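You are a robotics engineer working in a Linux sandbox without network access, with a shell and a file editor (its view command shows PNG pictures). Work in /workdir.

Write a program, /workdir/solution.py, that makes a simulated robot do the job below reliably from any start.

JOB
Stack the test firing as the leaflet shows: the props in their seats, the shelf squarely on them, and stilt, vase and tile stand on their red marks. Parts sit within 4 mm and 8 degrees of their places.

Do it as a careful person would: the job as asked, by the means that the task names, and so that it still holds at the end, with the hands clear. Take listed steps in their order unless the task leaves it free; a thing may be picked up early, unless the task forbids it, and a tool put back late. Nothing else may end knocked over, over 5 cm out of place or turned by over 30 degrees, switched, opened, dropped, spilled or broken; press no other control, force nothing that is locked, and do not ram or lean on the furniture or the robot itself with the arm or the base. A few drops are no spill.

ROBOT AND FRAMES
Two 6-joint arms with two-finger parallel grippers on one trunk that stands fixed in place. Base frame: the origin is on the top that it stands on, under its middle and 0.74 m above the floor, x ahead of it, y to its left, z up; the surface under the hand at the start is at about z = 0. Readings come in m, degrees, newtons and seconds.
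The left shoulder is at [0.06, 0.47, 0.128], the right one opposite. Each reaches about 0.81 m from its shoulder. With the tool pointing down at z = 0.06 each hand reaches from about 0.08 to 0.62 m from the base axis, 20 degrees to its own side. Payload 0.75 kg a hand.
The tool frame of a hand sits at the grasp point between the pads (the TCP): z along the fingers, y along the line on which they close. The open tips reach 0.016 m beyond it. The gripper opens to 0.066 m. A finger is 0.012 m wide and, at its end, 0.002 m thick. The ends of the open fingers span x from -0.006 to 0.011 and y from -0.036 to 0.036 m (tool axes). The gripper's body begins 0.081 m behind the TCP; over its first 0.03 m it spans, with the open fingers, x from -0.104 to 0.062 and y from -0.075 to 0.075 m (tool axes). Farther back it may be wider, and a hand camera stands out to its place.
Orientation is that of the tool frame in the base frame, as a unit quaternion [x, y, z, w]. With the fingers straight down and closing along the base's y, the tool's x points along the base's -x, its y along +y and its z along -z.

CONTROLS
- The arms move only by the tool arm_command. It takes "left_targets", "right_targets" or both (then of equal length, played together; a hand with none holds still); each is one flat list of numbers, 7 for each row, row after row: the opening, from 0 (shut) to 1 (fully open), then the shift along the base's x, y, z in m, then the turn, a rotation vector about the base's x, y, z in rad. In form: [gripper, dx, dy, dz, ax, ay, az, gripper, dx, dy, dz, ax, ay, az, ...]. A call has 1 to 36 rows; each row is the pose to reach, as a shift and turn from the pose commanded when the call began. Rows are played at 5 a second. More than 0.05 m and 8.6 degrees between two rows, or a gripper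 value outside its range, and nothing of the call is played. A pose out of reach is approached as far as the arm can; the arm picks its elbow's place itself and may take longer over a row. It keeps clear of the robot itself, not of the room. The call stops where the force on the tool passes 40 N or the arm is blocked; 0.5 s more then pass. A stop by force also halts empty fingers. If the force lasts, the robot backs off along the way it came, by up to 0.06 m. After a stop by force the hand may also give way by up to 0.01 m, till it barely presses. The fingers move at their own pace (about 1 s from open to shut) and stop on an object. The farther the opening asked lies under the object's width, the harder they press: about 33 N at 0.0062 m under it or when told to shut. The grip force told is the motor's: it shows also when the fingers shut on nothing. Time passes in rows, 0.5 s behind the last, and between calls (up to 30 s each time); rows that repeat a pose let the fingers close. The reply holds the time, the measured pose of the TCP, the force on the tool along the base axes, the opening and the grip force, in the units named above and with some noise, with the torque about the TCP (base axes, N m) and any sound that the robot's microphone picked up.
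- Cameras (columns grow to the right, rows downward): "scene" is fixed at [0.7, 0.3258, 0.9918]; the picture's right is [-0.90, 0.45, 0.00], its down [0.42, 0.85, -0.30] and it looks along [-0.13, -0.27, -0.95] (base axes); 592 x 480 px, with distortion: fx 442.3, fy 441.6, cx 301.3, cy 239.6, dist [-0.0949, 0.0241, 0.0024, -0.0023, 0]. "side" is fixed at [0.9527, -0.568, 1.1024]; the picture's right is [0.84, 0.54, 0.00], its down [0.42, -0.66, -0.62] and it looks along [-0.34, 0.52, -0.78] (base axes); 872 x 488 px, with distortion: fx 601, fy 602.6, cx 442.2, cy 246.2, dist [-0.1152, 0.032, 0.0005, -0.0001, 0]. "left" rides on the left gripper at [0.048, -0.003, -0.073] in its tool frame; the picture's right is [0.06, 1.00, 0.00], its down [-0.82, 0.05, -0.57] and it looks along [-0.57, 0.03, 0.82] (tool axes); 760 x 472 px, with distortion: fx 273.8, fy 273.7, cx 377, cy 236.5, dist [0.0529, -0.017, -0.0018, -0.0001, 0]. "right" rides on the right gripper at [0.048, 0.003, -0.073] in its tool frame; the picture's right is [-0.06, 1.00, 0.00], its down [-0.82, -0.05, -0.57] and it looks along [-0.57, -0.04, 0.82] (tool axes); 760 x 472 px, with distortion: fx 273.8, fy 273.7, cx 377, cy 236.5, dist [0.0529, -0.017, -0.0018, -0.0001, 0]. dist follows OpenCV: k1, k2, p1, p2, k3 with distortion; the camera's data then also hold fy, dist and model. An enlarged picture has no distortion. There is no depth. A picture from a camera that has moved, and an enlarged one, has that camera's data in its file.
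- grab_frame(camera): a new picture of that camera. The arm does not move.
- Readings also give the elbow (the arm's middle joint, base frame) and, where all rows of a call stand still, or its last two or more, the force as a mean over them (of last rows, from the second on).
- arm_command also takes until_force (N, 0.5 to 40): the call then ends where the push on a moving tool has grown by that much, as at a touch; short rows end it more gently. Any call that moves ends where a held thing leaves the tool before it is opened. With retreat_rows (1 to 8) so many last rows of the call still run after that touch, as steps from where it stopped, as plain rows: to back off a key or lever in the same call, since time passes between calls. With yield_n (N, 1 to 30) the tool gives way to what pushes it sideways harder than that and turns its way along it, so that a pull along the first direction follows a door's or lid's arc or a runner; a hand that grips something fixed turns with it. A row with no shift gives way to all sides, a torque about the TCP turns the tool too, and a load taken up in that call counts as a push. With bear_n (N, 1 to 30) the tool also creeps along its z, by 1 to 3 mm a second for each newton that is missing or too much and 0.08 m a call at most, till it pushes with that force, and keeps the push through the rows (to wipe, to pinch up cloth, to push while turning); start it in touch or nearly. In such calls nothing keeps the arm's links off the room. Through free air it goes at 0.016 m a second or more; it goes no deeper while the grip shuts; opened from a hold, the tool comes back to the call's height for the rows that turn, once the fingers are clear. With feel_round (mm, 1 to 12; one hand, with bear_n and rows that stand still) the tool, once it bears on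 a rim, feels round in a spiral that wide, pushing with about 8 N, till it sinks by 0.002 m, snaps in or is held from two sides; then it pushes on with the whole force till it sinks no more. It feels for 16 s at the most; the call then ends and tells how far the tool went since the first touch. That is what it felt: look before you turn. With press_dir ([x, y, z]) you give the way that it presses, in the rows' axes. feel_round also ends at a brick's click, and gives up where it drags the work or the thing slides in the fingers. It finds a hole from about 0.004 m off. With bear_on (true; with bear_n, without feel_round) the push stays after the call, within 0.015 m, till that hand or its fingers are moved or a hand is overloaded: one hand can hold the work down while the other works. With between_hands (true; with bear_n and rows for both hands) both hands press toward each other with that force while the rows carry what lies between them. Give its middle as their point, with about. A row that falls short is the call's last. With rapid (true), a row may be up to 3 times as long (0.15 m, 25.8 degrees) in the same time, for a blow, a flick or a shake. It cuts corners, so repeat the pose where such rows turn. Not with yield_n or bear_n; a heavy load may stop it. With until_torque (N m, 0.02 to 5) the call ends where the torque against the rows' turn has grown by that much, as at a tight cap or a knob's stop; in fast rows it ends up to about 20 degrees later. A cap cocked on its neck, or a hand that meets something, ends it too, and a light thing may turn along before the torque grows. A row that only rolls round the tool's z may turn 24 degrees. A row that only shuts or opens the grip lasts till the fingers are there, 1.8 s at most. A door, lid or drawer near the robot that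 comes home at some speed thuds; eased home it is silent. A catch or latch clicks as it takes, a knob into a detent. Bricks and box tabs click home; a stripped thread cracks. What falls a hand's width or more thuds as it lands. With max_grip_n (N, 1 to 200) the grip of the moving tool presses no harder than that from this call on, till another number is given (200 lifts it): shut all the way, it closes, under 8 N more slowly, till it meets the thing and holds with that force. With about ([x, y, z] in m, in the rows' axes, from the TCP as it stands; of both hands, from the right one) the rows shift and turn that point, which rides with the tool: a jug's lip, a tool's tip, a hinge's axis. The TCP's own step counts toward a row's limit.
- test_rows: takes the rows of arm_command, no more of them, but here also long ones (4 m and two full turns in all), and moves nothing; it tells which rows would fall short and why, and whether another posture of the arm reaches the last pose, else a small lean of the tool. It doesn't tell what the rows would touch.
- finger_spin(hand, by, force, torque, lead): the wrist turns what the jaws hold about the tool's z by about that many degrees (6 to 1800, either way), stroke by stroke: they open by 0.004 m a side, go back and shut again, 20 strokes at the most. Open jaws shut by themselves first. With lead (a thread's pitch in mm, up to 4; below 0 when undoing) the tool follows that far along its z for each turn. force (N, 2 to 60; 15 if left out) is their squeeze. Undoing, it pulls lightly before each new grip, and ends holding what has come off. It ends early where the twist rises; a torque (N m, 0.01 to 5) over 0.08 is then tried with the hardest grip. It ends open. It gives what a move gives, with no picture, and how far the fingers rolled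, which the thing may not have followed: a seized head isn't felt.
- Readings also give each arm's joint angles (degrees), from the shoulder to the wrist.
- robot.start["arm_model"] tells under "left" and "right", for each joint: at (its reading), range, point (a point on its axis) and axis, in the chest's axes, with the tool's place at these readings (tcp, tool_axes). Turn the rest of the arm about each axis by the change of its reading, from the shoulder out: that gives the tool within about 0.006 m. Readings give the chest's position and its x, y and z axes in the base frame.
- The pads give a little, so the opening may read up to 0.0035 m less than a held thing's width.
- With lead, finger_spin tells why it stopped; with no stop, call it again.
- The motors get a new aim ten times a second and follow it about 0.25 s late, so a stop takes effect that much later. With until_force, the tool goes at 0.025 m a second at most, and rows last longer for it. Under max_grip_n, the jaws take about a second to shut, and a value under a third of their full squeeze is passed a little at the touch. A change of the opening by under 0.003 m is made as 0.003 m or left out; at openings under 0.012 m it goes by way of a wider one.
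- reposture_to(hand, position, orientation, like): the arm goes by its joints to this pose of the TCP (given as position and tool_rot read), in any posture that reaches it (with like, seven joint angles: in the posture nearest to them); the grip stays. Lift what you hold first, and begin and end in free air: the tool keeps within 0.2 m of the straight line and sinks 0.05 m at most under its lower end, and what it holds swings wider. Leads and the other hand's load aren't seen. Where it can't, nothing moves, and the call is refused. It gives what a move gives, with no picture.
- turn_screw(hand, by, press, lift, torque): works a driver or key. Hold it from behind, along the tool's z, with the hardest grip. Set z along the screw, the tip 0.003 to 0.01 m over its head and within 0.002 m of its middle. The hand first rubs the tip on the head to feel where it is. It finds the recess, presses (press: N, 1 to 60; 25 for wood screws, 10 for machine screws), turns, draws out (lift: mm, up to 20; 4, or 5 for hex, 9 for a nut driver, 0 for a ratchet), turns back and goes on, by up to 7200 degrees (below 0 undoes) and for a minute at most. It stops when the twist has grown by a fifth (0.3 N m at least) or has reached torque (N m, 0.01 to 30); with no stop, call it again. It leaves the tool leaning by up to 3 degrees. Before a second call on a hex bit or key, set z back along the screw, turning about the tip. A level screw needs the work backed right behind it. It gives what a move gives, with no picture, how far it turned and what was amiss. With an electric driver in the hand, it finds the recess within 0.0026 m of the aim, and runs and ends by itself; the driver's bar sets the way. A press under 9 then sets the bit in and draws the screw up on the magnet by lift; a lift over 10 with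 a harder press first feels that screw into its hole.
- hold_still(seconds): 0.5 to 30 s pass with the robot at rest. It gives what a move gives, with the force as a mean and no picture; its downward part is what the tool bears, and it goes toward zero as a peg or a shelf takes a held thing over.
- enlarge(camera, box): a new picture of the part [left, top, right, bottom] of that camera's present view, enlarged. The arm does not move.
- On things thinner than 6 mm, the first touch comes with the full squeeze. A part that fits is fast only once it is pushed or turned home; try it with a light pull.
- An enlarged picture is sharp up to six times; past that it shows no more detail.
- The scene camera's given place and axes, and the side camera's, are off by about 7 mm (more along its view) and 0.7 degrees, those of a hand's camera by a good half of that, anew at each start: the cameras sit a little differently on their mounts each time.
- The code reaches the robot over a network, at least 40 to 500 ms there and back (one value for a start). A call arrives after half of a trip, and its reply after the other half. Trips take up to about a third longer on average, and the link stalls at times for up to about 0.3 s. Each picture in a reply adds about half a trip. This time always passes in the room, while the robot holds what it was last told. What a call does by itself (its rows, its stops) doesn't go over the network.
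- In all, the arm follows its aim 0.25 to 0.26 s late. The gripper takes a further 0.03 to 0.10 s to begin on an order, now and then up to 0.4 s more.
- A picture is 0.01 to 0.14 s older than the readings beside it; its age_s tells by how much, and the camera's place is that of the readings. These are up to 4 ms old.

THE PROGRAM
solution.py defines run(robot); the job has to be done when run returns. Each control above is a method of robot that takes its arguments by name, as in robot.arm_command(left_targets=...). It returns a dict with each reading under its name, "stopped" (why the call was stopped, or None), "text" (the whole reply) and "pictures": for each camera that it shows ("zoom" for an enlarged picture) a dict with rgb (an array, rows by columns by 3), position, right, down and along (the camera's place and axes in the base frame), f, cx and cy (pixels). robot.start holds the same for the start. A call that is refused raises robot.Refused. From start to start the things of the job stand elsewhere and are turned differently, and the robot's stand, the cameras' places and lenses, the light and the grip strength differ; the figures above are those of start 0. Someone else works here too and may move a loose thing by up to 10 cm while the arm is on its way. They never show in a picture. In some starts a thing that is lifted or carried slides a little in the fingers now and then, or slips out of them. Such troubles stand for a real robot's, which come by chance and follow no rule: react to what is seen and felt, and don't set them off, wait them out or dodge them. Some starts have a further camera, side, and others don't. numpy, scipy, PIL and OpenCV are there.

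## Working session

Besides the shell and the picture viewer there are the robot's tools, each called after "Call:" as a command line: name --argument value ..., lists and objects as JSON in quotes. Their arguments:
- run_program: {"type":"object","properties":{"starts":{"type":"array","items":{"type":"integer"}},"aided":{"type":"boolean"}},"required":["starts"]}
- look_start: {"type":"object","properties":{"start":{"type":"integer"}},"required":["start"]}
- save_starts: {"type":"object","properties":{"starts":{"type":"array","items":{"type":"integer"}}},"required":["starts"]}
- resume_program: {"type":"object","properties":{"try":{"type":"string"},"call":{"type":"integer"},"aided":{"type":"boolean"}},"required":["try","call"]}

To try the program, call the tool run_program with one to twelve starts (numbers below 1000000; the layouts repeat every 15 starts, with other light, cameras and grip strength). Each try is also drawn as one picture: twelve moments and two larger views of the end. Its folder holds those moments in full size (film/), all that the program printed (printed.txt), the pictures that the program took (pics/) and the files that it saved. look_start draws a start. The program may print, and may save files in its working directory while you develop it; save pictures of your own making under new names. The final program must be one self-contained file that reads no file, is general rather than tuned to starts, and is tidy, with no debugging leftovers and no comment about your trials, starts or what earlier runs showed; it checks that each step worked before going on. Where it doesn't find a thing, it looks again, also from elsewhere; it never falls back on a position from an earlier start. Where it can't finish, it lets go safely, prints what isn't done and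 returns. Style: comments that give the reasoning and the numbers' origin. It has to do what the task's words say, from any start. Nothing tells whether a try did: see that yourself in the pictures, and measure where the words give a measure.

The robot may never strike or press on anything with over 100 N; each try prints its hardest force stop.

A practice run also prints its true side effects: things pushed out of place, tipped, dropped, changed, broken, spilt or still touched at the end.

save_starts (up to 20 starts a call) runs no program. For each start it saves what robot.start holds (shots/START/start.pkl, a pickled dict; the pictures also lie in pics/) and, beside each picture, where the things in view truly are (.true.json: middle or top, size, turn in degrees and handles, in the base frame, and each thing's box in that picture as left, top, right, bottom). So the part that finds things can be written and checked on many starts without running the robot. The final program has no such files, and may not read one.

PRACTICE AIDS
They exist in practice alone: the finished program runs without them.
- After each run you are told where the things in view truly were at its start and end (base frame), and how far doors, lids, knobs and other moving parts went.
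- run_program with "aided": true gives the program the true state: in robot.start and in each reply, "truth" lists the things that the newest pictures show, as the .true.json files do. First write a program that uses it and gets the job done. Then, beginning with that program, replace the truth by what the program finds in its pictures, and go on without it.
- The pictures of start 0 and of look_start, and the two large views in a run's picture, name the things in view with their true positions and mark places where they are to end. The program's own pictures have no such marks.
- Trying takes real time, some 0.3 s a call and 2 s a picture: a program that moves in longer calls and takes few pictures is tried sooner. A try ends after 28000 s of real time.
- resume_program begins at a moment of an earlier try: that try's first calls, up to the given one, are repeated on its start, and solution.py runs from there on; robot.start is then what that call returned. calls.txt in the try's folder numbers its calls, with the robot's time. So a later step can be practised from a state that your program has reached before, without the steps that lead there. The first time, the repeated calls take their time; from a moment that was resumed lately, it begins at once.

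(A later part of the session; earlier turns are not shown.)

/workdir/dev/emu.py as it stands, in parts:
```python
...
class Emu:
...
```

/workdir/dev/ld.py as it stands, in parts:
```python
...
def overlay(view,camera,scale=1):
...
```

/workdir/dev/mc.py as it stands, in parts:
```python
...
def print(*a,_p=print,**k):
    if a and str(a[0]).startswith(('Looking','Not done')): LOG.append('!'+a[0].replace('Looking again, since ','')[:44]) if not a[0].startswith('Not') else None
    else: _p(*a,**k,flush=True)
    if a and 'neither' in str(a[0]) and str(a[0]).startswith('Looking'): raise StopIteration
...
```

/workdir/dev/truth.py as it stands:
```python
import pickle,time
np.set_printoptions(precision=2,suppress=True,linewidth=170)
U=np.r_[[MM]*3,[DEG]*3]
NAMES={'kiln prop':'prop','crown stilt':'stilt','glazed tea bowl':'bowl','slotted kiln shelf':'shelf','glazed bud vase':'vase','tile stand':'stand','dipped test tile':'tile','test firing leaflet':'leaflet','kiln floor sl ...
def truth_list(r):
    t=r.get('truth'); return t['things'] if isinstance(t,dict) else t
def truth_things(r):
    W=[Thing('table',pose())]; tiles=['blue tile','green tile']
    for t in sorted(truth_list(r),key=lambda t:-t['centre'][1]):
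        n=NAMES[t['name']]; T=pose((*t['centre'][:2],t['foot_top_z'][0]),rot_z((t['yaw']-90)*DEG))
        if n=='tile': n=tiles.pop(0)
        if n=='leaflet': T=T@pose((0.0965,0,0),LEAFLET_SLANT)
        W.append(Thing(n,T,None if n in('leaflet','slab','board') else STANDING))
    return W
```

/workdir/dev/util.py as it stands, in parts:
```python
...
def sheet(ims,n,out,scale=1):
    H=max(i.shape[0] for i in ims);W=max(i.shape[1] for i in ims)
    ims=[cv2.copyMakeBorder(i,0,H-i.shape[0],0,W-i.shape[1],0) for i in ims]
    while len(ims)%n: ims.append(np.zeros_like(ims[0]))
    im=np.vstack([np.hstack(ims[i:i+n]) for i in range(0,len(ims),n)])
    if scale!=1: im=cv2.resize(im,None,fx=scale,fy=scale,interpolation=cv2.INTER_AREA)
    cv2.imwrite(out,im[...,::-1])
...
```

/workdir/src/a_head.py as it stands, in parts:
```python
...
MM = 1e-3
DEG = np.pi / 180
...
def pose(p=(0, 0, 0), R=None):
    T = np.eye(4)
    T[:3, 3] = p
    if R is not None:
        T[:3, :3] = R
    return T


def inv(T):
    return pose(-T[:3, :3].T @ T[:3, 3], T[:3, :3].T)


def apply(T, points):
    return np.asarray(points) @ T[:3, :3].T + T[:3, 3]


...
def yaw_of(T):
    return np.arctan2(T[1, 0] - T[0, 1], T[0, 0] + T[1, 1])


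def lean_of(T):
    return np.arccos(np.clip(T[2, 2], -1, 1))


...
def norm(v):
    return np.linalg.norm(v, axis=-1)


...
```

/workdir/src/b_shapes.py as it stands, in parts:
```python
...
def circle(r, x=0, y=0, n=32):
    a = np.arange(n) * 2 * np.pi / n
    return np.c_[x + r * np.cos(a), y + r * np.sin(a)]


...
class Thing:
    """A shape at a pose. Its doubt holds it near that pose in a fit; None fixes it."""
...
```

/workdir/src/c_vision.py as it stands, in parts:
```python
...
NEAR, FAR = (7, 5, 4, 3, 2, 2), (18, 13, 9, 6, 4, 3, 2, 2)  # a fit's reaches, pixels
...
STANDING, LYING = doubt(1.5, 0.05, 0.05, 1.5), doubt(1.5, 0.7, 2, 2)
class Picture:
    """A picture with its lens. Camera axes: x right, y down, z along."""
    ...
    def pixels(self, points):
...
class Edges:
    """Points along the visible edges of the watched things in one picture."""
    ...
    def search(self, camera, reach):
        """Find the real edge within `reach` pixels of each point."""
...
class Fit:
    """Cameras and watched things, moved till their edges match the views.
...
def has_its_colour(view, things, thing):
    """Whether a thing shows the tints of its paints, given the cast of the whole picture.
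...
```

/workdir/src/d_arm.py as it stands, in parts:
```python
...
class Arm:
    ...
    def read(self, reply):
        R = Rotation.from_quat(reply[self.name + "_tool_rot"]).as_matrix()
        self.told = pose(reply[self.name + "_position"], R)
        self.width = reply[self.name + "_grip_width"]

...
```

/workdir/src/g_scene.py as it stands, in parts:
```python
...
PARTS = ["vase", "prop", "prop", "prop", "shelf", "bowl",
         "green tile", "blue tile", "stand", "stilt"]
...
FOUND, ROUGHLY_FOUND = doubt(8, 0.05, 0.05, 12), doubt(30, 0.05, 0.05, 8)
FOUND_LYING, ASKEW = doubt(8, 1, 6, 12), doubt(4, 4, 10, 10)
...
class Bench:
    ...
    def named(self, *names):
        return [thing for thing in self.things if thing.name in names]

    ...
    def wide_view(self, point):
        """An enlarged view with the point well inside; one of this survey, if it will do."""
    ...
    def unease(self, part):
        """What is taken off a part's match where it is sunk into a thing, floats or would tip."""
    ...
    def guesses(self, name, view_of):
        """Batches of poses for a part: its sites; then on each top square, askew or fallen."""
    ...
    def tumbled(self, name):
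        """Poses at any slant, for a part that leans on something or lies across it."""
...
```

```bash
cd /workdir; cat dev/t62.py dev/t65.py dev/emu.py dev/ld.py; cat src/a_head.py
```

```text
# RUN:survey:name:x:y:z - the ranks of the tumbled candidates near a point, and their fits
exec(open('/workdir/dev/ld.py').read()); exec(open('/workdir/dev/emu.py').read())
for a in sys.argv[1:]:
    run,k,name,*p=a.split(':'); rec=pickle.load(open(f'/workdir/runs/{run}/scenes.pkl','rb'))[int(k)]
    b=Bench(Emu(rec)); b.camera=rec['camera']; b.things=[Thing(n,T.copy(),STANDING if n in PARTS else None) for n,T in rec['after']]
    drop=os.environ.get('DROP','').split(',')
    b.things=[t for t in b.things if (t.name!=name or name=='prop' and t.upright) and t.name not in drop]; b.doubtful={name}
    b.whole=Picture(b.robot.pic); M=pose((0.435,0.09,0.012))@inv(b.named('slab')[0].T); t0=time.process_time()
    for i,T in enumerate(b.tumbled(name)):
        g=Thing(name,T,FOUND_LYING); d=norm(apply(M,g.middle)/MM-np.array(p,float))
        if d>35: print(i,'far %.0f'%d,'lean %.0f'%(lean_of(T)/DEG),end='; '); continue
        v=b.wide_view(g.middle); t=Fit([v],b.things+[g],[g],FAR[1:]).seen[g]
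        print('\n',i,'d %.0f lean %.0f'%(d,lean_of(T)/DEG),apply(M,g.middle)*1000,'1v %d %.2f un %.2f'%(t.points,t.share,b.unease(t)),has_its_colour(v,b.things,t),apply(M,t.middle)*1000,'lean %.0f'%(lean_of(t.T)/DEG),t.T[:3,2])
    print('cpu',time.process_time()-t0)
# RUN:survey:name[:look] - search for one part in a recorded survey, with the best fits of each batch
exec(open('/workdir/dev/ld.py').read()); exec(open('/workdir/dev/emu.py').read()); ims=[]
for a in sys.argv[1:]:
    run,k,name,*l=a.split(':'); rec=pickle.load(open(f'/workdir/runs/{run}/scenes.pkl','rb'))[int(k)]
    b=Bench(Emu(rec)); b.camera=rec['camera']; b.things=[Thing(n,T.copy(),STANDING if n in PARTS else None) for n,T in rec['after']]; b.whole=Picture(b.robot.pic)
    M=pose((0.435,0.09,0.012))@inv(b.named('slab')[0].T); t0=time.process_time()
    def show(t): return f"{t.points} {t.share:.2f} {apply(M,t.middle)*1000} lean {lean_of(t.T)/DEG:.0f} z {t.T[:3,2]} x {t.T[:3,0]}"
    print(a,'live',[show(t) for t in b.named(name)])
    drop=os.environ.get('DROP','').split(',')
    b.things=[t for t in b.things if (t.name!=name or name=='prop' and t.upright) and t.name not in drop]; b.doubtful={name}; n0=len(b.things)
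    second=replay(looks(run)[int(l[0])])[1].view._replace(cov=doubt(0.7,0.7,0.05,0.05)) if l else None
    _b=b.best_of
    def bo(name,poses,*x,**k):
        poses=list(poses); r=sorted([(i,_b(name,[T],*x,**k)) for i,T in enumerate(poses)],key=lambda p:-p[1].share)
        for i,t in r[:3]:
            if t.share: print('    ',len(poses),i,show(t),'un %.2f'%b.unease(t),flush=True)
        return _b(name,poses,*x,**k)
    if os.environ.get('V'): b.best_of=bo
    b.search(name,b.wide_view,second)
    for t in b.things[n0:]:
        print(a,'->',show(t),'cpu %.0f'%(time.process_time()-t0),flush=True)
        v=b.wide_view(t.middle); e=Edges(v,v.camera,b.things,[t]); e.search(v.camera,3); ims.append(overlay(e,v.camera,1.3))
if ims: sheet(ims,2,os.environ.get('OUT','/workdir/v/a.png'))
# a robot that replays one recorded survey: enlarge is emulated from the recorded zooms
class Emu:
    start=_start
    def __init__(s,rec): s.set(rec); s.n=0
    def set(s,rec):
        s.pic=dec(rec['pic']) if rec['pic']['rgb'].ndim<3 else rec['pic']; s.zooms=[dec(z) for z in rec['zooms']]
    def grab_frame(s,camera): return {'pictures':{camera:s.pic}}
    def enlarge(s,camera,box):
        s.n+=1; P=Picture(s.pic); l,t,r,b=box; assert 0<=l<r<=592 and 0<=t<b<=480,box
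        c=P.rays(np.array([[l,(t+b)/2],[r,(t+b)/2],[(l+r)/2,t],[(l+r)/2,b]],float))
        f=592/(c[1,0]-c[0,0]); cx=-c[0,0]*f; cy=-c[2,1]*f; H=int((c[3,1]-c[2,1])*f)
        u,v=np.meshgrid(np.arange(592),np.arange(H)); R=np.dstack([(u-cx)/f,(v-cy)/f,np.ones_like(u)])
        im=cv2.remap(s.pic['rgb'],P.pixels(R).astype(np.float32),None,cv2.INTER_CUBIC,borderMode=cv2.BORDER_REPLICATE)
        for z in s.zooms:
            px=(R[...,:2]*z['f']+(z['cx'],z['cy'])).astype(np.float32); ok=((px>1)&(px<np.array(z['rgb'].shape[1::-1])-2)).all(-1)
            im[ok]=cv2.remap(z['rgb'],px,None,cv2.INTER_CUBIC)[ok]
        return {'pictures':{'zoom':dict(rgb=im,f=f,cx=cx,cy=cy,**{k:s.pic[k] for k in('position','right','down','along')})}}
def compare(b,truth,ref):
    "errors of the loose things against the truth, in the frame of the true slab"
    M=ref@inv(b.named('slab')[0].T); out=[]
    for t in b.watched:
        if t.name in('board','slab'): continue
        T=M@t.T; ts=[x for x in truth if NAMES[x['name']]==t.name.split()[-1]]
        if not ts: continue
        if t.name=='leaflet':
            x=ts[0]; T0=pose((*x['centre'][:2],x['foot_top_z'][0]),rot_z((x['yaw']-90)*DEG))@pose((0.0965,0,0),LEAFLET_SLANT)
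            out.append(f"leaf {(step_between(T0,T)/U)[[0,1,5]].round(1)}"); continue
        m=apply(T,t.shape.middle); x=min(ts,key=lambda x:norm(m-x['centre'])); d=norm(m-x['centre'])/MM
        y=wrap(yaw_of(T)-(x['yaw']-90)*DEG,t.shape.period or 1e-9)/DEG
        if d>1.5 or abs(y)>2.5: out.append(f"{t.name} {d:.1f}mm {y:.0f}deg")
    return ' | '.join(out)
import sys,pickle,time,json,glob,os
sys.path.insert(0,'/workdir/dev')
from util import *
for f in sorted(glob.glob('/workdir/src/*.py')): exec(compile(open(f).read(),f,'exec'))
np.set_printoptions(precision=2,suppress=True,linewidth=170)
U=np.r_[[MM]*3,[DEG]*3]
def true_world(dy=0):
    P=[('table',(.455,.09,0)),('board',(.455,.09,0)),('slab',(.435,.09,.012)),('shelf',(.4,.325,.042)),('prop',(.54,-.205,.012)),('prop',(.528,-.143,.012)),('prop',(.54,-.081,.012)),('stilt',(.54,.25,.012)),('bowl',(.54,.345,.012)),('vase',(.385,-.2,.012)),('stand',(.457,-.11,.012)),('blue tile',(.37,-.06,.017)),('green tile',(.37,-.12,.017))]
    return [Thing(n,pose(np.add(p,(0,dy,0))) if n!='table' else pose()) for n,p in P]
def overlay(view,camera,scale=1):
    im=cv2.resize(view.picture.rgb,None,fx=scale,fy=scale,interpolation=cv2.INTER_CUBIC)
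    _,px,n=view.place(camera); m=view.misses(camera) if hasattr(view,'found') else np.zeros(len(px))
    w=getattr(view,'weight',np.ones(len(px)))
    for p,mm,ww,nn in zip(px,m,w,n):
        c=(0,255,0) if abs(mm)<1.3 and ww>0.1 else ((255,0,0) if ww>0.1 else (0,120,255))
        q=((p+0.5)*scale-0.5)
        cv2.circle(im,tuple((q*16).astype(int)),14,c,-1,cv2.LINE_AA,4)
    return im
def tool_of(r,h): return pose(r[h+'_position'],Rotation.from_quat(r[h+'_tool_rot']).as_matrix())
def log(run): return {e['name']:e for e in pickle.load(open(f'/workdir/runs/{run}/log.pkl','rb'))}
exec(open('/workdir/dev/truth.py').read())
_start=pickle.load(open('/workdir/shots/3/start.pkl','rb'))
def looks(run): return pickle.load(open(f'/workdir/runs/{run}/looks.pkl','rb'))
def dec(p): return {**p,'rgb':cv2.imdecode(p['rgb'],1)[...,::-1].copy()}
def pic_of(st): return dec(st['pic'])
def rebuild(st):
    class R:
        start=_start
        def grab_frame(camera): return {'pictures':{camera:pic_of(st)}}
        def enlarge(camera,box): return {'pictures':{'zoom':dec(st['above'])}}
    b=Bench(R); b.things=[Thing(n,T.copy(),d if d is None or d.ndim==2 else np.diag(d**2),None,r) for n,T,d,r in st['things']]; b.camera=st.get('scam'); b.whole=Picture(_start['pictures']['scene'])
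    h=Hand(R,st['hand'],b); h.error,h.error_cov,h.told,h.width,h.mount,h.grasp=st['error'].copy(),st['cov'].copy(),h.forward(st['q']),st['width'],st['mount'],st['grasp']
    h.gripped=st.get('gripped',h.grasp); h.grip_share=st.get('gs',0.85)
    h.held=next((t for t in b.things if t.rides),None)
    return h
def replay(st,**k):
    h=rebuild(st); k.setdefault('from_above',st.get('above') is not None)
    return h,h.look(None if st.get('sought') is None else h.bench.things[st['sought']],**k)
def drawn(h,f,k=0,sc=2):
    v=f.views[k]; v.picture.rgb=gamma(v.picture.rgb,0.75)
    e=Edges(v,f.cameras[k],list(f.seen.values()),[f.seen[t] for t in h.bench.watched]); e.search(f.cameras[k],3)
    return overlay(e,f.cameras[k],sc)
"""Stack the test firing as its leaflet shows.

The leaflet's order is: stilt on the slab's red ring, bowl on the stilt, three
props in their seats, shelf on the props, vase on the shelf's red ring, stand on
its red oblong, and the two tiles in the stand.

The arms are soft and their readings are off by degrees, while seats and slots
leave about a millimetre. So every move is steered by the hand's own camera,
which sees fingers, part and target in one picture.
"""
import collections
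import contextlib
import functools
import itertools
import operator

import cv2
import numpy as np
from scipy.linalg import block_diag
from scipy.spatial.transform import Rotation

MM = 1e-3
DEG = np.pi / 180
UP = np.array([0.0, 0.0, 1.0])


class Trouble(Exception):
    """A step did not go as planned, and the robot has to look again."""


# ---------------------------------------------------------------------------
# Poses are 4 x 4 matrices, in metres. A step is a shift and a rotation vector.
# ---------------------------------------------------------------------------
def pose(p=(0, 0, 0), R=None):
    T = np.eye(4)
    T[:3, 3] = p
    if R is not None:
        T[:3, :3] = R
    return T


def inv(T):
    return pose(-T[:3, :3].T @ T[:3, 3], T[:3, :3].T)


def apply(T, points):
    return np.asarray(points) @ T[:3, :3].T + T[:3, 3]


def turn(rotvec):
    return Rotation.from_rotvec(rotvec).as_matrix()


def rot_y(a):
    c, s = np.cos(a), np.sin(a)
    return np.array([[c, 0, s], [0, 1, 0], [-s, 0, c]])


def rot_z(a):
    c, s = np.cos(a), np.sin(a)
    return np.array([[c, -s, 0], [s, c, 0], [0, 0, 1]])


def nudged(T, step):
    """T shifted by step[:3] and turned about its own origin by step[3:]."""
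    return pose(T[:3, 3] + step[:3], turn(step[3:]) @ T[:3, :3])


def step_between(A, B):
    """The step that nudges A onto B."""
    spin = Rotation.from_matrix(B[:3, :3] @ A[:3, :3].T).as_rotvec()
    return np.r_[B[:3, 3] - A[:3, 3], spin]


def shifted(T, shift):
    return pose(T[:3, 3] + shift, T[:3, :3])


def spun(T, angle):
    """T turned about the vertical through its origin."""
    return pose(T[:3, 3], rot_z(angle) @ T[:3, :3])


def yaw_of(T):
    return np.arctan2(T[1, 0] - T[0, 1], T[0, 0] + T[1, 1])


def lean_of(T):
    return np.arccos(np.clip(T[2, 2], -1, 1))


def wrap(a, period=2 * np.pi):
    return (a + period / 2) % period - period / 2


def norm(v):
    return np.linalg.norm(v, axis=-1)


def doubt(across, up, lean, yaw):
    """The covariance of a step, from standard deviations in mm and degrees."""
    return np.diag([across * MM] * 2 + [up * MM] + [lean * DEG] * 2 + [yaw * DEG]) ** 2
```

```bash
cd /workdir; export OMP_NUM_THREADS=1; cat > dev/t66.py <<'EOF'
# RUN:survey:name:x:y:z - per batch of guesses: which poses lie near the point, and how they fit
exec(open('/workdir/dev/ld.py').read()); exec(open('/workdir/dev/emu.py').read()); ims=[]
for a in sys.argv[1:]:
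    run,k,name,*p=a.split(':'); p=np.array(p,float); rec=pickle.load(open(f'/workdir/runs/{run}/scenes.pkl','rb'))[int(k)]
    b=Bench(Emu(rec)); b.camera=rec['camera']; b.things=[Thing(n,T.copy(),STANDING if n in PARTS else None) for n,T in rec['after']]; b.whole=Picture(b.robot.pic)
    M=pose((0.435,0.09,0.012))@inv(b.named('slab')[0].T); t0=time.process_time()
    def show(t): return f"{t.points} {t.share:.2f} {apply(M,t.middle)*1000} lean {lean_of(t.T)/DEG:.0f} yaw {yaw_of(M@t.T)/DEG:.0f}"
    print(a,'listed',[(t.name,(apply(M,t.middle)*1000).round().tolist(),round(lean_of(t.T)/DEG)) for t in b.named(*PARTS)])
    drop=os.environ.get('DROP','').split(',')
    b.things=[t for t in b.things if not (t.name==name and norm(apply(M,t.middle)*1000-p)<20) and t.name not in drop]; b.doubtful={name}
    batches=list(b.guesses(name,b.wide_view))+([list(b.tumbled(name))] if os.environ.get('TUM') else [])
    for j,poses in enumerate(batches):
        for i,T in enumerate(poses):
            g=Thing(name,T); d=norm(apply(M,g.middle)/MM-p)
            if d<25:
                g.doubt=FOUND if g.upright else FOUND_LYING; v=b.wide_view(g.middle)
                f=Fit([v],b.things+[g],[g],FAR[1:]); t=f.seen[g]
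                print(' batch',j,'/',len(batches),'rank',i,'d %.0f lean %.0f ->'%(d,lean_of(T)/DEG),show(t),'un %.2f'%b.unease(t),'col',has_its_colour(v,b.things,t),'sight',t.in_sight,flush=True)
    v=b.wide_view(apply(inv(M),p*MM)); e=Edges(v,v.camera,b.things,b.named(*PARTS)); e.search(v.camera,3); im=overlay(e,v.camera,2)
    c=(v.picture.pixels(apply(inv(v.camera)@inv(M),p*MM))*2).astype(int); cv2.circle(im,tuple(c.tolist()),4,(255,0,255),-1)
    l,t=np.clip(c-250,0,np.array(im.shape[1::-1])-500); ims.append(im[t:t+500,l:l+500])
    print('cpu %.0f'%(time.process_time()-t0))
sheet(ims,2,os.environ.get('OUT','/workdir/v/a.png'))
EOF
grep -h -E "STATE|DROPPED" runs/043_start2/printed.txt | cut -c1-420 | head -12; echo; grep -h -E "STATE|DROPPED" runs/043_start5/printed.txt | cut -c1-420 | head -12; echo;  grep -h -E "STATE|DROPPED" runs/043_start11/printed.txt | cut -c1-420 | head -12
```

```text
(no output)
```

```bash
cd /workdir; cat src/b_shapes.py
```

```text
# ---------------------------------------------------------------------------
# Shapes. Sizes are in mm, measured in enlarged pictures of the parts. Each
# shape has its origin in the middle of its foot.
# ---------------------------------------------------------------------------
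# Typical RGB of each surface. Only its change across an edge and its tint against
# the rest of the picture are used, so the light and a colour cast matter little.
PAINTS = dict(
    table=(205, 170, 120), board=(108, 83, 61), wood=(190, 155, 100),
    slab=(222, 205, 162), slab_side=(165, 148, 115), band=(55, 48, 42),
    seat=(175, 155, 118), red=(135, 58, 36), wash=(228, 218, 200),
    clay=(205, 168, 116), clay_side=(174, 133, 85), hole=(60, 42, 28),
    stilt=(222, 210, 188), stilt_side=(175, 160, 135), pink=(198, 122, 119),
    pink_inside=(108, 49, 52), yellow=(210, 170, 62), brick=(165, 83, 44),
    slot=(60, 22, 13), green=(112, 152, 94), blue=(95, 112, 152),
    paper=(205, 198, 185), black=(25, 22, 20))
PAINT_NAMES = list(PAINTS)
# The paints, the same in deep shade, and last of all the room beyond the table.
COLOURS = np.r_[[*PAINTS.values()], 0.45 * np.array([*PAINTS.values()]), [(140, 130, 115)]]
MARK_WIDTH = 1.6 * MM


def circle(r, x=0, y=0, n=32):
    a = np.arange(n) * 2 * np.pi / n
    return np.c_[x + r * np.cos(a), y + r * np.sin(a)]


def oblong(half_x, half_y, x=0, y=0, cut=0):
    """An anticlockwise outline, with its corners cut off if asked."""
    if cut:
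        half = [(half_x, half_y - cut), (half_x - cut, half_y),
                (cut - half_x, half_y), (-half_x, half_y - cut)]
    else:
        half = [(half_x, half_y), (-half_x, half_y)]
    return np.r_[np.array(half), -np.array(half)] + (x, y)


def at_height(outline, z):
    return np.c_[outline, np.full(len(outline), z)]


class Shape:
    """Painted triangles and red lines to see it by, and solids to keep clear of.

    `period` is the turn about the vertical after which it looks the same; a
    round shape has 0.
    """

    def __init__(self, period=360):
        self.period = period * DEG
        self.points, self.faces, self.paints, self.lifts = [], [], [], []
        self.marks, self.solids = np.zeros((0, 2, 3)), np.zeros((0, 7))

    def _add(self, points, faces, paints, lift=0.0):
        self.faces += list(np.add(faces, len(self.points)))
        self.points += list(points * MM)
        self.paints += [PAINT_NAMES.index(paint) for paint in paints]
        self.lifts += [lift] * len(faces)
        return self

    def loft(self, rings, paints):
        """A body through (outline, z) rings. Paints run from the foot to the top,
        and a body that closes on itself has no top."""
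        n = len(rings[0][0])
        fan = np.array([(0, i, i + 1) for i in range(1, n - 1)])
        band = np.array([face for i in range(n) for j in [(i + 1) % n]
                         for face in ((i, j, j + n), (i, j + n, i + n))])
        parts = [(band + k * n, paints[k]) for k in range(len(rings) - 1)]
        if len(paints) == len(rings):
            parts += [(fan[:, ::-1], paints[0]), (fan + (len(rings) - 1) * n, paints[-1])]
        return self._add(np.vstack([at_height(*ring) for ring in rings]),
                         np.vstack([faces for faces, _ in parts]),
                         [paint for faces, paint in parts for _ in faces])

    def lathe(self, profile, paints, x=0, y=0, n=32):
        return self.loft([(circle(r, x, y, n), z) for r, z in profile], paints)

    def block(self, half_x, half_y, low, high, side, top, x=0, y=0):
        outline = oblong(half_x, half_y, x, y)
        self.solid(low, high, half_x, half_y, x=x, y=y)
        return self.loft([(outline, low), (outline, high)], [side, top])

    def opening(self, outline, z, paint):
        """A recess, drawn as a dark patch that shows through the top face."""
        fan = [(0, i, i + 1) for i in range(1, len(outline) - 1)]
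        return self._add(at_height(outline, z), fan, [paint] * len(fan), lift=4.5 * MM)

    def mark(self, outline, z):
        line = at_height(outline, z) * MM
        self.marks = np.r_[self.marks, np.stack([line, np.roll(line, -1, 0)], 1)]
        return self

    def solid(self, low, high, half_x=0, half_y=0, r=0, x=0, y=0):
        """An upright box grown sideways by r; without the box, a cylinder."""
        row = np.array([[x, y, (low + high) / 2, half_x, half_y, (high - low) / 2, r]])
        self.solids = np.r_[self.solids, row * MM]
        return self

    def done(self):
        self.points, self.faces = np.array(self.points), np.array(self.faces)
        self.paints, self.lifts = np.array(self.paints), np.array(self.lifts)
        a, b, c = self.points[self.faces].transpose(1, 0, 2)
        self.normals = np.cross(b - a, c - a)
        sides = {}
        for k, face in enumerate(self.faces.tolist()):
            for i, j in zip(face, face[1:] + face[:1]):
                sides.setdefault((min(i, j), max(i, j)), []).append(k)
        self.edges = np.array(list(sides))
        self.sides = np.array([(s[0], s[-1]) for s in sides.values()])
        self.low, self.high = self.points.min(0), self.points.max(0)
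        self.middle = (self.low + self.high) / 2
        self.radius = norm(self.points - self.middle).max()
        return self

    def skin(self):
        """Points some 7 mm apart all over the surface, the corners among them."""
        points = [self.points]
        for corners in self.points[self.faces]:
            n = int(norm(corners - np.roll(corners, 1, 0)).max() / (5 * MM)) + 1
            i, j = np.triu_indices(n + 1)
            points.append(np.c_[i, j - i, n - j] / n @ corners)
        points = np.vstack(points)
        return points[np.unique(np.round(points / (7 * MM)), axis=0, return_index=True)[1]]


def board_shape():
    shape = Shape().block(138.8, 338.9, 0, 12, "table", "board")
    shape.block(12.8, 49.5, 12, 25.7, "wood", "wood", x=-85, y=-180)  # the tiles' rack
    for y in (180, 290):  # the shelf's rests
        shape.block(47.5, 6, 12, 42, "wood", "wood", x=-62.5, y=y)
    return shape.done()


def slab_shape():
    outline = oblong(80.2, 100.1, cut=15)
    shape = Shape().loft([(outline, z) for z in (0, 5, 17.7, 30)],
                         ["slab_side", "band", "slab_side", "slab"])
    for x, y, _ in SEATS:
        shape.opening(circle(13.5, x, y), 30, "seat")
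    return shape.mark(circle(24, *STILT_MARK[:2], n=48), 30).solid(0, 30, 62, 82, 18).done()


def shelf_shape():
    outline = oblong(62, 82)
    shape = Shape().loft([(outline, 0), (outline, 10)], ["clay", "wash"]).solid(0, 10, 13, 12)
    for side in (-1, 1):
        shape.opening(oblong(12.9, 12.9, 0, 25 * side, cut=1.5), 10, "hole")
        shape.solid(0, 10, 24.5, 82, x=37.5 * side).solid(0, 10, 13, 22, y=60 * side)
    shape.mark(circle(21, *VASE_MARK[:2], n=48), 10)
    return shape.mark(oblong(15, 40, *STAND_MARK[:2]), 10).done()


def stilt_shape():
    shape = Shape(120).lathe([(21, 0), (21, 9.3), (12, 9.3), (12, 0), (21, 0)],
                             ["stilt_side", "stilt", "stilt_side", "stilt_side"])
    for x, y in -circle(16, n=3):
        shape.lathe([(3.3, 9.3), (1.4, 14)], ["stilt_side", "stilt"], x, y, n=12)
    return shape.solid(0, 9.3, r=21.3).solid(9.3, 14, r=18).done()


def stand_shape():
    shape = Shape(180).block(12.9, 37, 0, 18, "brick", "brick")
    for x, y, _ in SLOTS.values():
        shape.opening(oblong(3.95, 13.4, x, y), 17.3, "slot")
    return shape.done()


def tile_shape(glaze):
    outline = oblong(3.5, 13)
    shape = Shape(180).loft([(outline, z) for z in (0, 20.7, 50)], ["clay_side", glaze, glaze])
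    return shape.solid(0, 50, 3.5, 13).done()


def finger_shape(side):
    """In tool axes, from the inner edge of the tip. The wedge has a bulge at its root."""
    sections = [(-81, -24, 19, 8, 27), (-58, -24, 26, 7.3, 27), (-44, -23, 25.5, 6, 27),
                (-39, -21.7, 18.8, 5.4, 26.5), (16, -1.8, 8.2, -0.1, 1.55)]
    rings = [(oblong((x1 - x0) / 2, (y1 - y0) / 2, (x1 + x0) / 2, side * (y1 + y0) / 2), z)
             for z, x0, x1, y0, y1 in sections]
    return Shape().loft(rings, ["black"] * 5).done()


# Where each part's foot belongs on the thing that bears it, as the leaflet shows.
STILT_MARK, BOWL_REST = (18, 0, 30), (0, 0, 14)
SEATS = [(-47, 0, 26), (42, -62, 26), (42, 62, 26)]
SHELF_REST = (0, 0, 90)
VASE_MARK, STAND_MARK = (-37, 0, 10), (40, 0, 10)
SLOTS = {"blue tile": (0, -18, 5), "green tile": (0, 18, 5)}
# The height of each top that a part may stand on, and the places on the board.
TOPS = {"board": 12, "slab": 30, "shelf": 10, "table": 0}
SLAB_PLACE = np.array([-20, 0, 12])
RACK_SLOTS, SHELF_STORE = [(-85, -210, 17), (-85, -150, 17)], (-55, 235, 42)
# A tile that falls back askew has one corner on its slot's floor, and leans on the rim.
JAMS = [pose((0, 0, 3.5 * MM), turn((lean * DEG, 0, 0))) for lean in (-16, 16)]
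# Shifts from its store that leave the shelf well borne by both rests.
SHELF_PLAY = list(itertools.product((0, -20, -40, 20), (0, -16, 16), [0]))

SHAPES = {
    "table": Shape().block(365, 700, -20, 0, "table", "table", x=265).done(),
    "board": board_shape(),
    "slab": slab_shape(),
    "shelf": shelf_shape(),
    "stilt": stilt_shape(),
    "stand": stand_shape(),
    "blue tile": tile_shape("blue"),
    "green tile": tile_shape("green"),
    "prop": Shape(0).lathe([(11.4, 0), (12.5, 1.1), (12.5, 62.9), (11.4, 64)],
                           ["clay_side"] * 2 + ["clay"] * 2)
                    .opening(circle(5, n=20), 64, "hole").solid(0, 64, r=12.8).done(),
    "bowl": Shape(0).lathe([(22.9, 0), (26, 4.2), (28.1, 13.7), (28.3, 25), (28.5, 36),
                            (25, 36), (25, 13), (18, 4)], ["pink"] * 5 + ["pink_inside"] * 3)
                    .solid(0, 36, r=28.5).done(),
    "vase": Shape(0).lathe([(17.6, 0), (23.9, 8.3), (26.3, 21.6), (23.4, 37.6), (12.2, 54.6),
                            (11, 62.9), (14, 70)], ["yellow"] * 7)
                    .opening(circle(9, n=20), 70, "hole")
                    .solid(0, 38, r=26.3).solid(38, 48, r=22).solid(48, 70, r=15).done(),
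    # The leaflet's sheet, in axes along its slant, from the middle of its foot edge.
    "leaflet": Shape().block(151.5, 210, -2, 0, "paper", "paper", x=-151.5).done(),
}
FINGERS = {side: finger_shape(side) for side in (-1, 1)}
LEAFLET_SLANT = rot_y(61 * DEG)
# The ways in which a part may lie once it has fallen over: its lean, and its turn about its
# own axis. From the first way a hand can stand it up. The vase lies on its shoulder.
FALLEN = {"prop": [(90, 0)], "vase": [(100, 0)], "bowl": [(90, 0), (180, 0)],
          "stand": [(90, 90), (90, 0), (180, 0)], **dict.fromkeys(SLOTS, [(90, 0), (90, 90)])}


def lying(name):
    """The poses of a part that lies with its middle over the origin."""
    shape = SHAPES[name]
    return [pose((*-(R @ shape.middle)[:2], -(shape.points @ R[2]).min()), R)
            for lean, spin in FALLEN.get(name, []) for R in [rot_y(lean * DEG) @ rot_z(spin * DEG)]]


class Thing:
    """A shape at a pose. Its doubt holds it near that pose in a fit; None fixes it."""

    def __init__(self, name, T, doubt=None, shape=None, rides=False):
        self.name, self.T, self.doubt, self.rides = name, T, doubt, rides
        self.shape = shape or SHAPES[name]
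        # Of the last look: its edge points in view, and the share of them that matched.
        self.points, self.share = 0, 0.0

    @property
    def in_sight(self):
        return self.points >= 20 and self.share >= 0.45

    @property
    def evidence(self):
        """Its matched points beyond the half that a wrong pose may match as well."""
        return self.points * (self.share - 0.5)

    @property
    def gone(self):
        return self.points >= 30 and self.share < 0.25

    @property
    def upright(self):
        return lean_of(self.T) < 3 * DEG

    @property
    def fallen(self):
        return lean_of(self.T) > 45 * DEG

    @property
    def p(self):
        return self.T[:3, 3]

    @property
    def middle(self):
        return apply(self.T, self.shape.middle)

    @property
    def paints(self):
        """The paint of each face. A tile that lies on the dark board has its sides in shade."""
        shape = self.shape
        if (self.name not in SLOTS or not self.fallen
                or abs(apply(self.T, shape.points)[:, 2].min() - TOPS["board"] * MM) > 6 * MM):
            return shape.paints
        sides = shape.normals @ self.T[2, :3] < 0.5 * norm(shape.normals)
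        return shape.paints + len(PAINTS) * sides

    def moved_to(self, T):
        return Thing(self.name, T, self.doubt, self.shape, self.rides)

    def distances(self, points):
        """How far each point lies outside the solids (below 0 inside)."""
        solids = self.shape.solids[:, None]
        beyond = np.abs(apply(inv(self.T), points) - solids[..., :3]) - solids[..., 3:6]
        x, y, z = beyond.transpose(2, 0, 1)
        aside = box_distance(x, y) - solids[..., 6]
        return box_distance(aside, z).min(0)


def box_distance(a, b):
    """The distance from a corner, given how far a point lies beyond its two sides."""
    return np.hypot(np.maximum(a, 0), np.maximum(b, 0)) + np.minimum(np.maximum(a, b), 0)


def clearance(points, radii, things, enough=30 * MM):
    """The least gap between some balls and the things, up to `enough`."""
    radii = np.broadcast_to(radii, len(points))
    for thing in things:
        near = norm(points - thing.middle) - radii < thing.shape.radius + max(enough, 0)
        if near.any():
            enough = min(enough, (thing.distances(points[near]) - radii[near]).min())
    return enough
```

```bash
cd /workdir; ls runs/043_start2; for s in 2 5 11; do echo == $s; grep -h -E "STATE|DROPPED" runs/043_start$s/*.txt | cut -c1-600 | head -14; done
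```

```text
calls.txt
film
film.png
looks.pkl
pics
printed.txt
scenes.pkl
solution.py
trace.txt
== 2
STATE missing [] doubtful set() |  | TRUE 
STATE missing [] doubtful set() |  | TRUE 
DROPPED bowl row [(14, 27)] at [0.51 0.15 0.1 ]
STATE missing [] doubtful set() | bowl 0 e [-0.5  0.1  0.1] -0.0 tl 0; | TRUE 
STATE missing [] doubtful set() | bowl 0 e [-0.4  0.1 -0. ] 0.0 tl 0; | TRUE 
DROPPED prop row [(22, 30)] at [0.38 0.01 0.09]
STATE missing ['prop'] doubtful {'prop'} |  | TRUE 
STATE missing ['prop'] doubtful {'prop'} | prop 90 e [ 0.3  0.3 -1.1] -0.0 tl 90; | TRUE prop [0.346, -0.035, 0.025] y154.0 t90; prop [0.358, 0.032, 0.054] y-157.0 t90;
STATE missing ['prop'] doubtful {'prop'} | prop 90 e [ 1.3  0.7 -0.5] -0.0 tl 90; | TRUE prop [0.345, -0.035, 0.025] y155.0 t90; prop [0.356, 0.032, 0.054] y-160.0 t90;
STATE missing ['prop', 'prop'] doubtful {'prop'} | prop 90 e [ 1.2  0.3 -0.5] -0.0 tl 90; | TRUE prop [0.345, -0.035, 0.025] y155.0 t90; prop [0.356, 0.032, 0.054] y-160.0 t90;
== 5
STATE missing [] doubtful set() |  | TRUE 
DROPPED stilt row [(22, 36)] at [0.52 0.19 0.1 ]
STATE missing [] doubtful set() | stilt 0 e [ 0.3 -0.4  0. ] -0.1 tl 0; | TRUE 
STATE missing [] doubtful set() | stilt 0 e [-0.3 -0.2 -0. ] 0.4 tl 0; | TRUE 
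STATE missing [] doubtful set() | stilt 0 e [-0.3  0.8 -0. ] 0.4 tl 0; | TRUE 
STATE missing [] doubtful set() | stilt 0 e [-0.3  0.8 -0. ] 0.4 tl 0; | TRUE 
STATE missing [] doubtful set() | stilt 0 e [-0.3  0.8 -0. ] 0.4 tl 0; | TRUE 
DROPPED prop row [(17, 29)] at [0.4  0.07 0.12]
STATE missing [] doubtful set() |  | TRUE 
STATE missing [] doubtful set() |  | TRUE 
STATE missing [] doubtful set() |  | TRUE 
DROPPED shelf row [(11, 23)] at [0.45 0.18 0.14]
STATE missing ['prop'] doubtful {'prop'} | shelf 0 e [ 0.6 -0.2  0. ] 0.1 tl 0; | TRUE 
STATE missing [] doubtful set() | shelf 0 e [ 0.7 -0.2  0.1] 0.2 tl 0; | TRUE 
== 11
STATE missing [] doubtful set() |  | TRUE 
DROPPED stilt row [(23, 36)] at [0.47 0.11 0.1 ]
STATE missing ['stilt'] doubtful {'stilt'} |  | TRUE 
STATE missing [] doubtful set() | stilt 0 e [ 0.4 -0.3 -0. ] -34.2 tl 0; | TRUE 
STATE missing [] doubtful set() | stilt 0 e [-0.6  0.7 -0. ] -34.2 tl 0; | TRUE 
STATE missing [] doubtful set() | stilt 0 e [-0.6  0.7 -0. ] -34.2 tl 0; | TRUE 
STATE missing [] doubtful set() | stilt 0 e [-0.6  0.7 -0. ] -34.2 tl 0; | TRUE 
DROPPED prop row [(19, 31)] at [0.39 0.07 0.12]
STATE missing ['prop'] doubtful {'prop'} |  | TRUE prop [0.371, 0.019, 0.054] y118.0 t90;
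STATE missing ['prop'] doubtful {'prop'} |  | TRUE prop [0.371, 0.02, 0.054] y118.0 t90;
STATE missing ['prop'] doubtful {'prop'} |  | TRUE prop [0.371, 0.02, 0.054] y118.0 t90;
STATE missing ['prop'] doubtful {'prop'} |  | TRUE prop [0.371, 0.02, 0.054] y118.0 t90;
```

```bash
cd /workdir; export OMP_NUM_THREADS=1; cat dev/trace.py | head -80; (OUT=v/a.png timeout 500 python dev/t66.py 043_start11:6:prop:371:20:54 043_start11:1:stilt:470:110:49 > /tmp/o1.txt 2>&1 &  OUT=v/b.png timeout 500 python dev/t66.py 043_start2:4:prop:370:10:74 043_start5:9:prop:400:130:74 > /tmp/o2.txt 2>&1; wait); cat /tmp/o1.txt /tmp/o2.txt
```

```text
# development only: tracing
import traceback,zlib,sys
AIDED=[0]; LOG=[]; OUT=open('trace.txt','w')
def say(*a): print(*a,file=OUT,flush=True)
def _pack(p): return {**p,'rgb':cv2.imencode('.jpg',p['rgb'][...,::-1],[1,93])[1]}
class Spy:
    def __init__(s,r): s.r=r; s.start=r.start; s.Refused=r.Refused; s.last=r.start; s.n=0; s.t=0; s.truth=None; s.pics={}
    def watch(s):
        old=s.__dict__.setdefault('old',{})
        for n in {t['name'] for t in s.truth}:
            now=[t for t in s.truth if t['name']==n]; seen=old.setdefault(n,[])
            for t in now:
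                c=np.array(t['centre'])
                if not seen or min(norm(c-x) for x in seen)>0.003:
                    if s.t>20 and not (FOCUS[0] and FOCUS[0].rides and NAMES[n]==FOCUS[0].name.split()[-1]): say(f"  TRUE-MOVE {n} {c} yaw {t['yaw']} tilt {t['tilt']} t {s.t:.0f}")
                    seen.append(c)
    def __getattr__(s,k):
        f=getattr(s.r,k)
        def g(**kw):
            s.last=f(**kw); s.n+=1; s.t=s.last.get('time',s.t)
            s.pics.update(s.last.get('pictures') or {})
            if 'left_wrist_force' in s.last: s.read=s.last
            if s.last.get('truth'): s.truth=truth_list(s.last); s.watch()
            if s.last.get('stopped'): say('STOPPED',s.last['text'][:300])
            return s.last
        return g
def true_of(h,thing):
    spy=h.robot; s=[t for t in truth_list(spy.start) if t['name']=='kiln floor slab'][0]
    T=pose((*s['centre'][:2],0.012))@inv(h.bench.named('slab')[0].T)@thing.T; m=apply(T,thing.shape.middle)
    ts=[t for t in spy.truth or [] if NAMES[t['name']]==thing.name.split()[-1]]
    if not ts: return ''
    t=min(ts,key=lambda t:norm(t['centre']-m))
    return f"e {((m-t['centre'])/MM).round(1)} {wrap(yaw_of(T)-(t['yaw']-90)*DEG,thing.shape.period or 1e-9)/DEG:.1f} tl {t.get('tilt')}"
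GOAL=[None]
def extra(h):
    if not (h.held and GOAL[0]): return ''
    b=[t for t in h.bench.named('shelf','stand','stilt') if not t.rides and norm(t.p-GOAL[0]()[:3,3])<0.06]
    return f"off {(step_between(GOAL[0](),h.held.T)/U).round(1)}"+(f" B {true_of(h,max(b,key=lambda t:t.p[2]))}" if b else '')
_look=Hand.look
def look(h,*a,**k):
    st=dict(n=h.robot.n+1,hand=h.name,error=h.error.copy(),cov=h.error_cov.copy(),q=h.q.copy(),width=h.width,mount=h.mount,sought=h.bench.things.index(a[0]) if a else None,grasp=h.grasp,gs=h.grip_share,gripped=h.gripped,things=[(t.name,t.T.copy(),t.doubt,t.rides) for t in h.bench.things])
    before=h.tool; g0=h.grasp; t0=time.process_time(); fit=None
    try:
        fit=_look(h,*a,**k); return fit
    finally:
        st['pic']=_pack(h.robot.pics[h.name]); st['above']=_pack(h.robot.pics['zoom']) if k.get('from_above') else None; st['scam']=h.bench.camera; st['truth']=h.robot.truth; LOG.append(st)
        f=h.held or FOCUS[0]
        say(f"  look#{len(LOG)-1} t{h.robot.t:.0f} {h.name[0]} sh {fit.share if fit else 0:.2f}{' 2V %d %.2f'%fit.match(h.held,1) if fit and len(fit.views)>1 else ' 1V' if k.get('from_above') else ''} corr {step_between(before,h.tool)/U} cpu {time.process_time()-t0:.1f}",
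            f"| {f.name} {f.points} {f.share:.2f} {true_of(h,f) if AIDED[0] else ''}" if f else '', extra(h) if AIDED[0] else '', f"DG {(step_between(g0,h.grasp)/U).round(1)}" if h.held and size_of(step_between(g0,h.grasp))>1.2*MM else '',
            'LOW '+' '.join(f'{t.name}:{t.points}:{t.share:.2f}' for t in low) if (low:=[t for t in h.bench.watched if t.points>=20 and t.share<0.45 and t.name!='leaflet' and not h.bench.covered(t)]) else '')
Hand.look=look; FOCUS=[None]
def traced(cls,name,text):
    f=getattr(cls,name)
    def g(s,*a,**k):
        pre=text(s,*a,**k)
        if isinstance(pre,str): say(pre)
        r=f(s,*a,**k)
        if callable(pre): say(pre())
        return r
    setattr(cls,name,g)
def force(h): return np.array(h.robot.read[h.name+'_wrist_force'])
traced(Hand,'slide',lambda h,T,*a,**k:(lambda d=step_between(h.tool,T)/U,g=h.grasp if h.held else pose():f"  slide {d[:3].round(1)} miss {(step_between(T@g,h.tool@g)/U).round(1)} Fz {force(h)[2]}"))
traced(Hand,'travel',lambda h,q,*a,**k:(lambda:f"  travel {h.name} {q/DEG} miss {step_between(h.forward(q),h.told)/U} w {h.width/MM:.1f} F {force(h)}"))
traced(Hand,'set_fingers',lambda h,w:(lambda T=h.told:f"  fingers {w/MM:.0f} -> {h.width/MM:.1f} moved {step_between(T,h.told)/U} F {force(h)}"))
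def _c(c,*a,**k):
    GOAL[0]=None; trip=c.trip; thing=FOCUS[0]=trip.thing; r=c.hand.robot
    return f"CARRY {thing.name} {trip.hand.name} cost {trip.cost:.1f} tilt {trip.grip.key[2]} w {trip.grip.width/MM:.0f} call {r.n} t {r.t:.0f}"
traced(Carry,'run',_c)
traced(Hand,'find_mount',lambda h:(lambda:f'  mount {h.name} {h.mount_share:.2f}'))
traced(Arm,'press',lambda h,by:(lambda z=h.told[2,3]:f'  press {(h.told[2,3]-z)/MM:.1f} Fz {force(h)[2]}'))
traced(Carry,'put',lambda c,goal,*a,**k:GOAL.__setitem__(0,goal) or f' PUT call {c.hand.robot.n}')
SC=[]
def _s(b):
    rec=dict(things=[(t.name,t.T.copy()) for t in b.things],camera=b.camera); t0=time.process_time()
    def after():
        rec.update(pic=_pack(b.robot.pics['scene']),zooms=[_pack(dict(rgb=v.picture.rgb,f=v.picture.f[0],cx=v.picture.centre[0],cy=v.picture.centre[1])) for _,v in b.zooms[:8]],truth=b.robot.truth,after=[(t.name,t.T.copy()) for t in b.things]); SC.append(rec)
        S=inv(b.named('slab')[0].T); old=rec['things']
        ch=[t for t in b.watched if not any(n==t.name and norm(T[:3,3]-t.p)<0.003 for n,T in old)]
        near=[t for t in b.named(*PARTS) if norm(apply(S,t.p)[:2])<0.1]
        return f"SURVEY#{len(SC)-1} cpu {time.process_time()-t0:.0f} z{len(b.zooms)} missing {b.missing} new {[t.name for t in ch] if len(old)>1 else ''} "+' '.join(f"{t.name[:5]}{(apply(S,t.p)[:2]/MM).round(1)}" for t in near)
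043_start11:6:prop:371:20:54 listed [('vase', [386.0, -199.0, 47.0], 0), ('prop', [477.0, 151.0, 70.0], 0), ('prop', [540.0, -205.0, 44.0], 0), ('shelf', [400.0, 325.0, 47.0], 0), ('bowl', [454.0, 89.0, 74.0], 0), ('green tile', [370.0, -119.0, 42.0], 0), ('blue tile', [370.0, -60.0, 42.0], 0), ('stand', [457.0, -110.0, 21.0], 0), ('stilt', [453.0, 90.0, 49.0], 0)]
cpu 26
043_start11:1:stilt:470:110:49 listed [('vase', [385.0, -199.0, 47.0], 0), ('prop', [540.0, -81.0, 44.0], 0), ('prop', [528.0, -143.0, 44.0], 0), ('prop', [540.0, -205.0, 44.0], 0), ('shelf', [400.0, 325.0, 47.0], 0), ('bowl', [540.0, 345.0, 30.0], 0), ('green tile', [370.0, -120.0, 42.0], 0), ('blue tile', [370.0, -60.0, 42.0], 0), ('stand', [457.0, -110.0, 21.0], 0)]
 batch 2 / 13 rank 0 d 24 lean 0 -> 105 0.65 [480.99 131.51  49.  ] lean 0 yaw -1 un 0.00 col True sight True
 batch 2 / 13 rank 1 d 22 lean 0 -> 103 0.26 [457.19  92.46  49.01] lean 0 yaw -1 un 0.00 col True sight False
 batch 5 / 13 rank 0 d 24 lean 0 -> 104 0.69 [481.   131.47  49.  ] lean 0 yaw 90 un 0.00 col True sight True
 batch 5 / 13 rank 1 d 22 lean 0 -> 105 0.26 [457.15  92.51  49.01] lean 0 yaw 30 un 0.00 col True sight False
 batch 5 / 13 rank 3 d 6 lean 0 -> 105 0.21 [466.97 102.23  48.97] lean 0 yaw 76 un 0.00 col True sight False
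 batch 5 / 13 rank 4 d 22 lean 0 -> 102 0.17 [452.85 125.94  48.97] lean 0 yaw 8 un 0.00 col True sight False
 batch 5 / 13 rank 7 d 9 lean 0 -> 103 0.15 [460.33 106.06  48.97] lean 0 yaw 46 un 0.00 col True sight False
cpu 16
043_start2:4:prop:370:10:74 listed [('vase', [386.0, -198.0, 47.0], 0), ('prop', [528.0, -143.0, 44.0], 0), ('prop', [540.0, -204.0, 44.0], 0), ('shelf', [400.0, 325.0, 47.0], 0), ('green tile', [371.0, -119.0, 42.0], 0), ('blue tile', [371.0, -59.0, 42.0], 0), ('stand', [458.0, -109.0, 21.0], 0), ('stilt', [453.0, 90.0, 49.0], 0), ('bowl', [453.0, 90.0, 74.0], 0)]
cpu 31
043_start5:9:prop:400:130:74 listed [('vase', [385.0, -200.0, 47.0], 0), ('bowl', [454.0, 89.0, 74.0], 0), ('green tile', [370.0, -120.0, 42.0], 0), ('blue tile', [370.0, -60.0, 42.0], 0), ('stand', [457.0, -110.0, 21.0], 0), ('stilt', [453.0, 90.0, 49.0], 0), ('prop', [477.0, 29.0, 70.0], 0), ('prop', [389.0, 91.0, 70.0], 0), ('shelf', [431.0, 252.0, 47.0], 0)]
cpu 24
```

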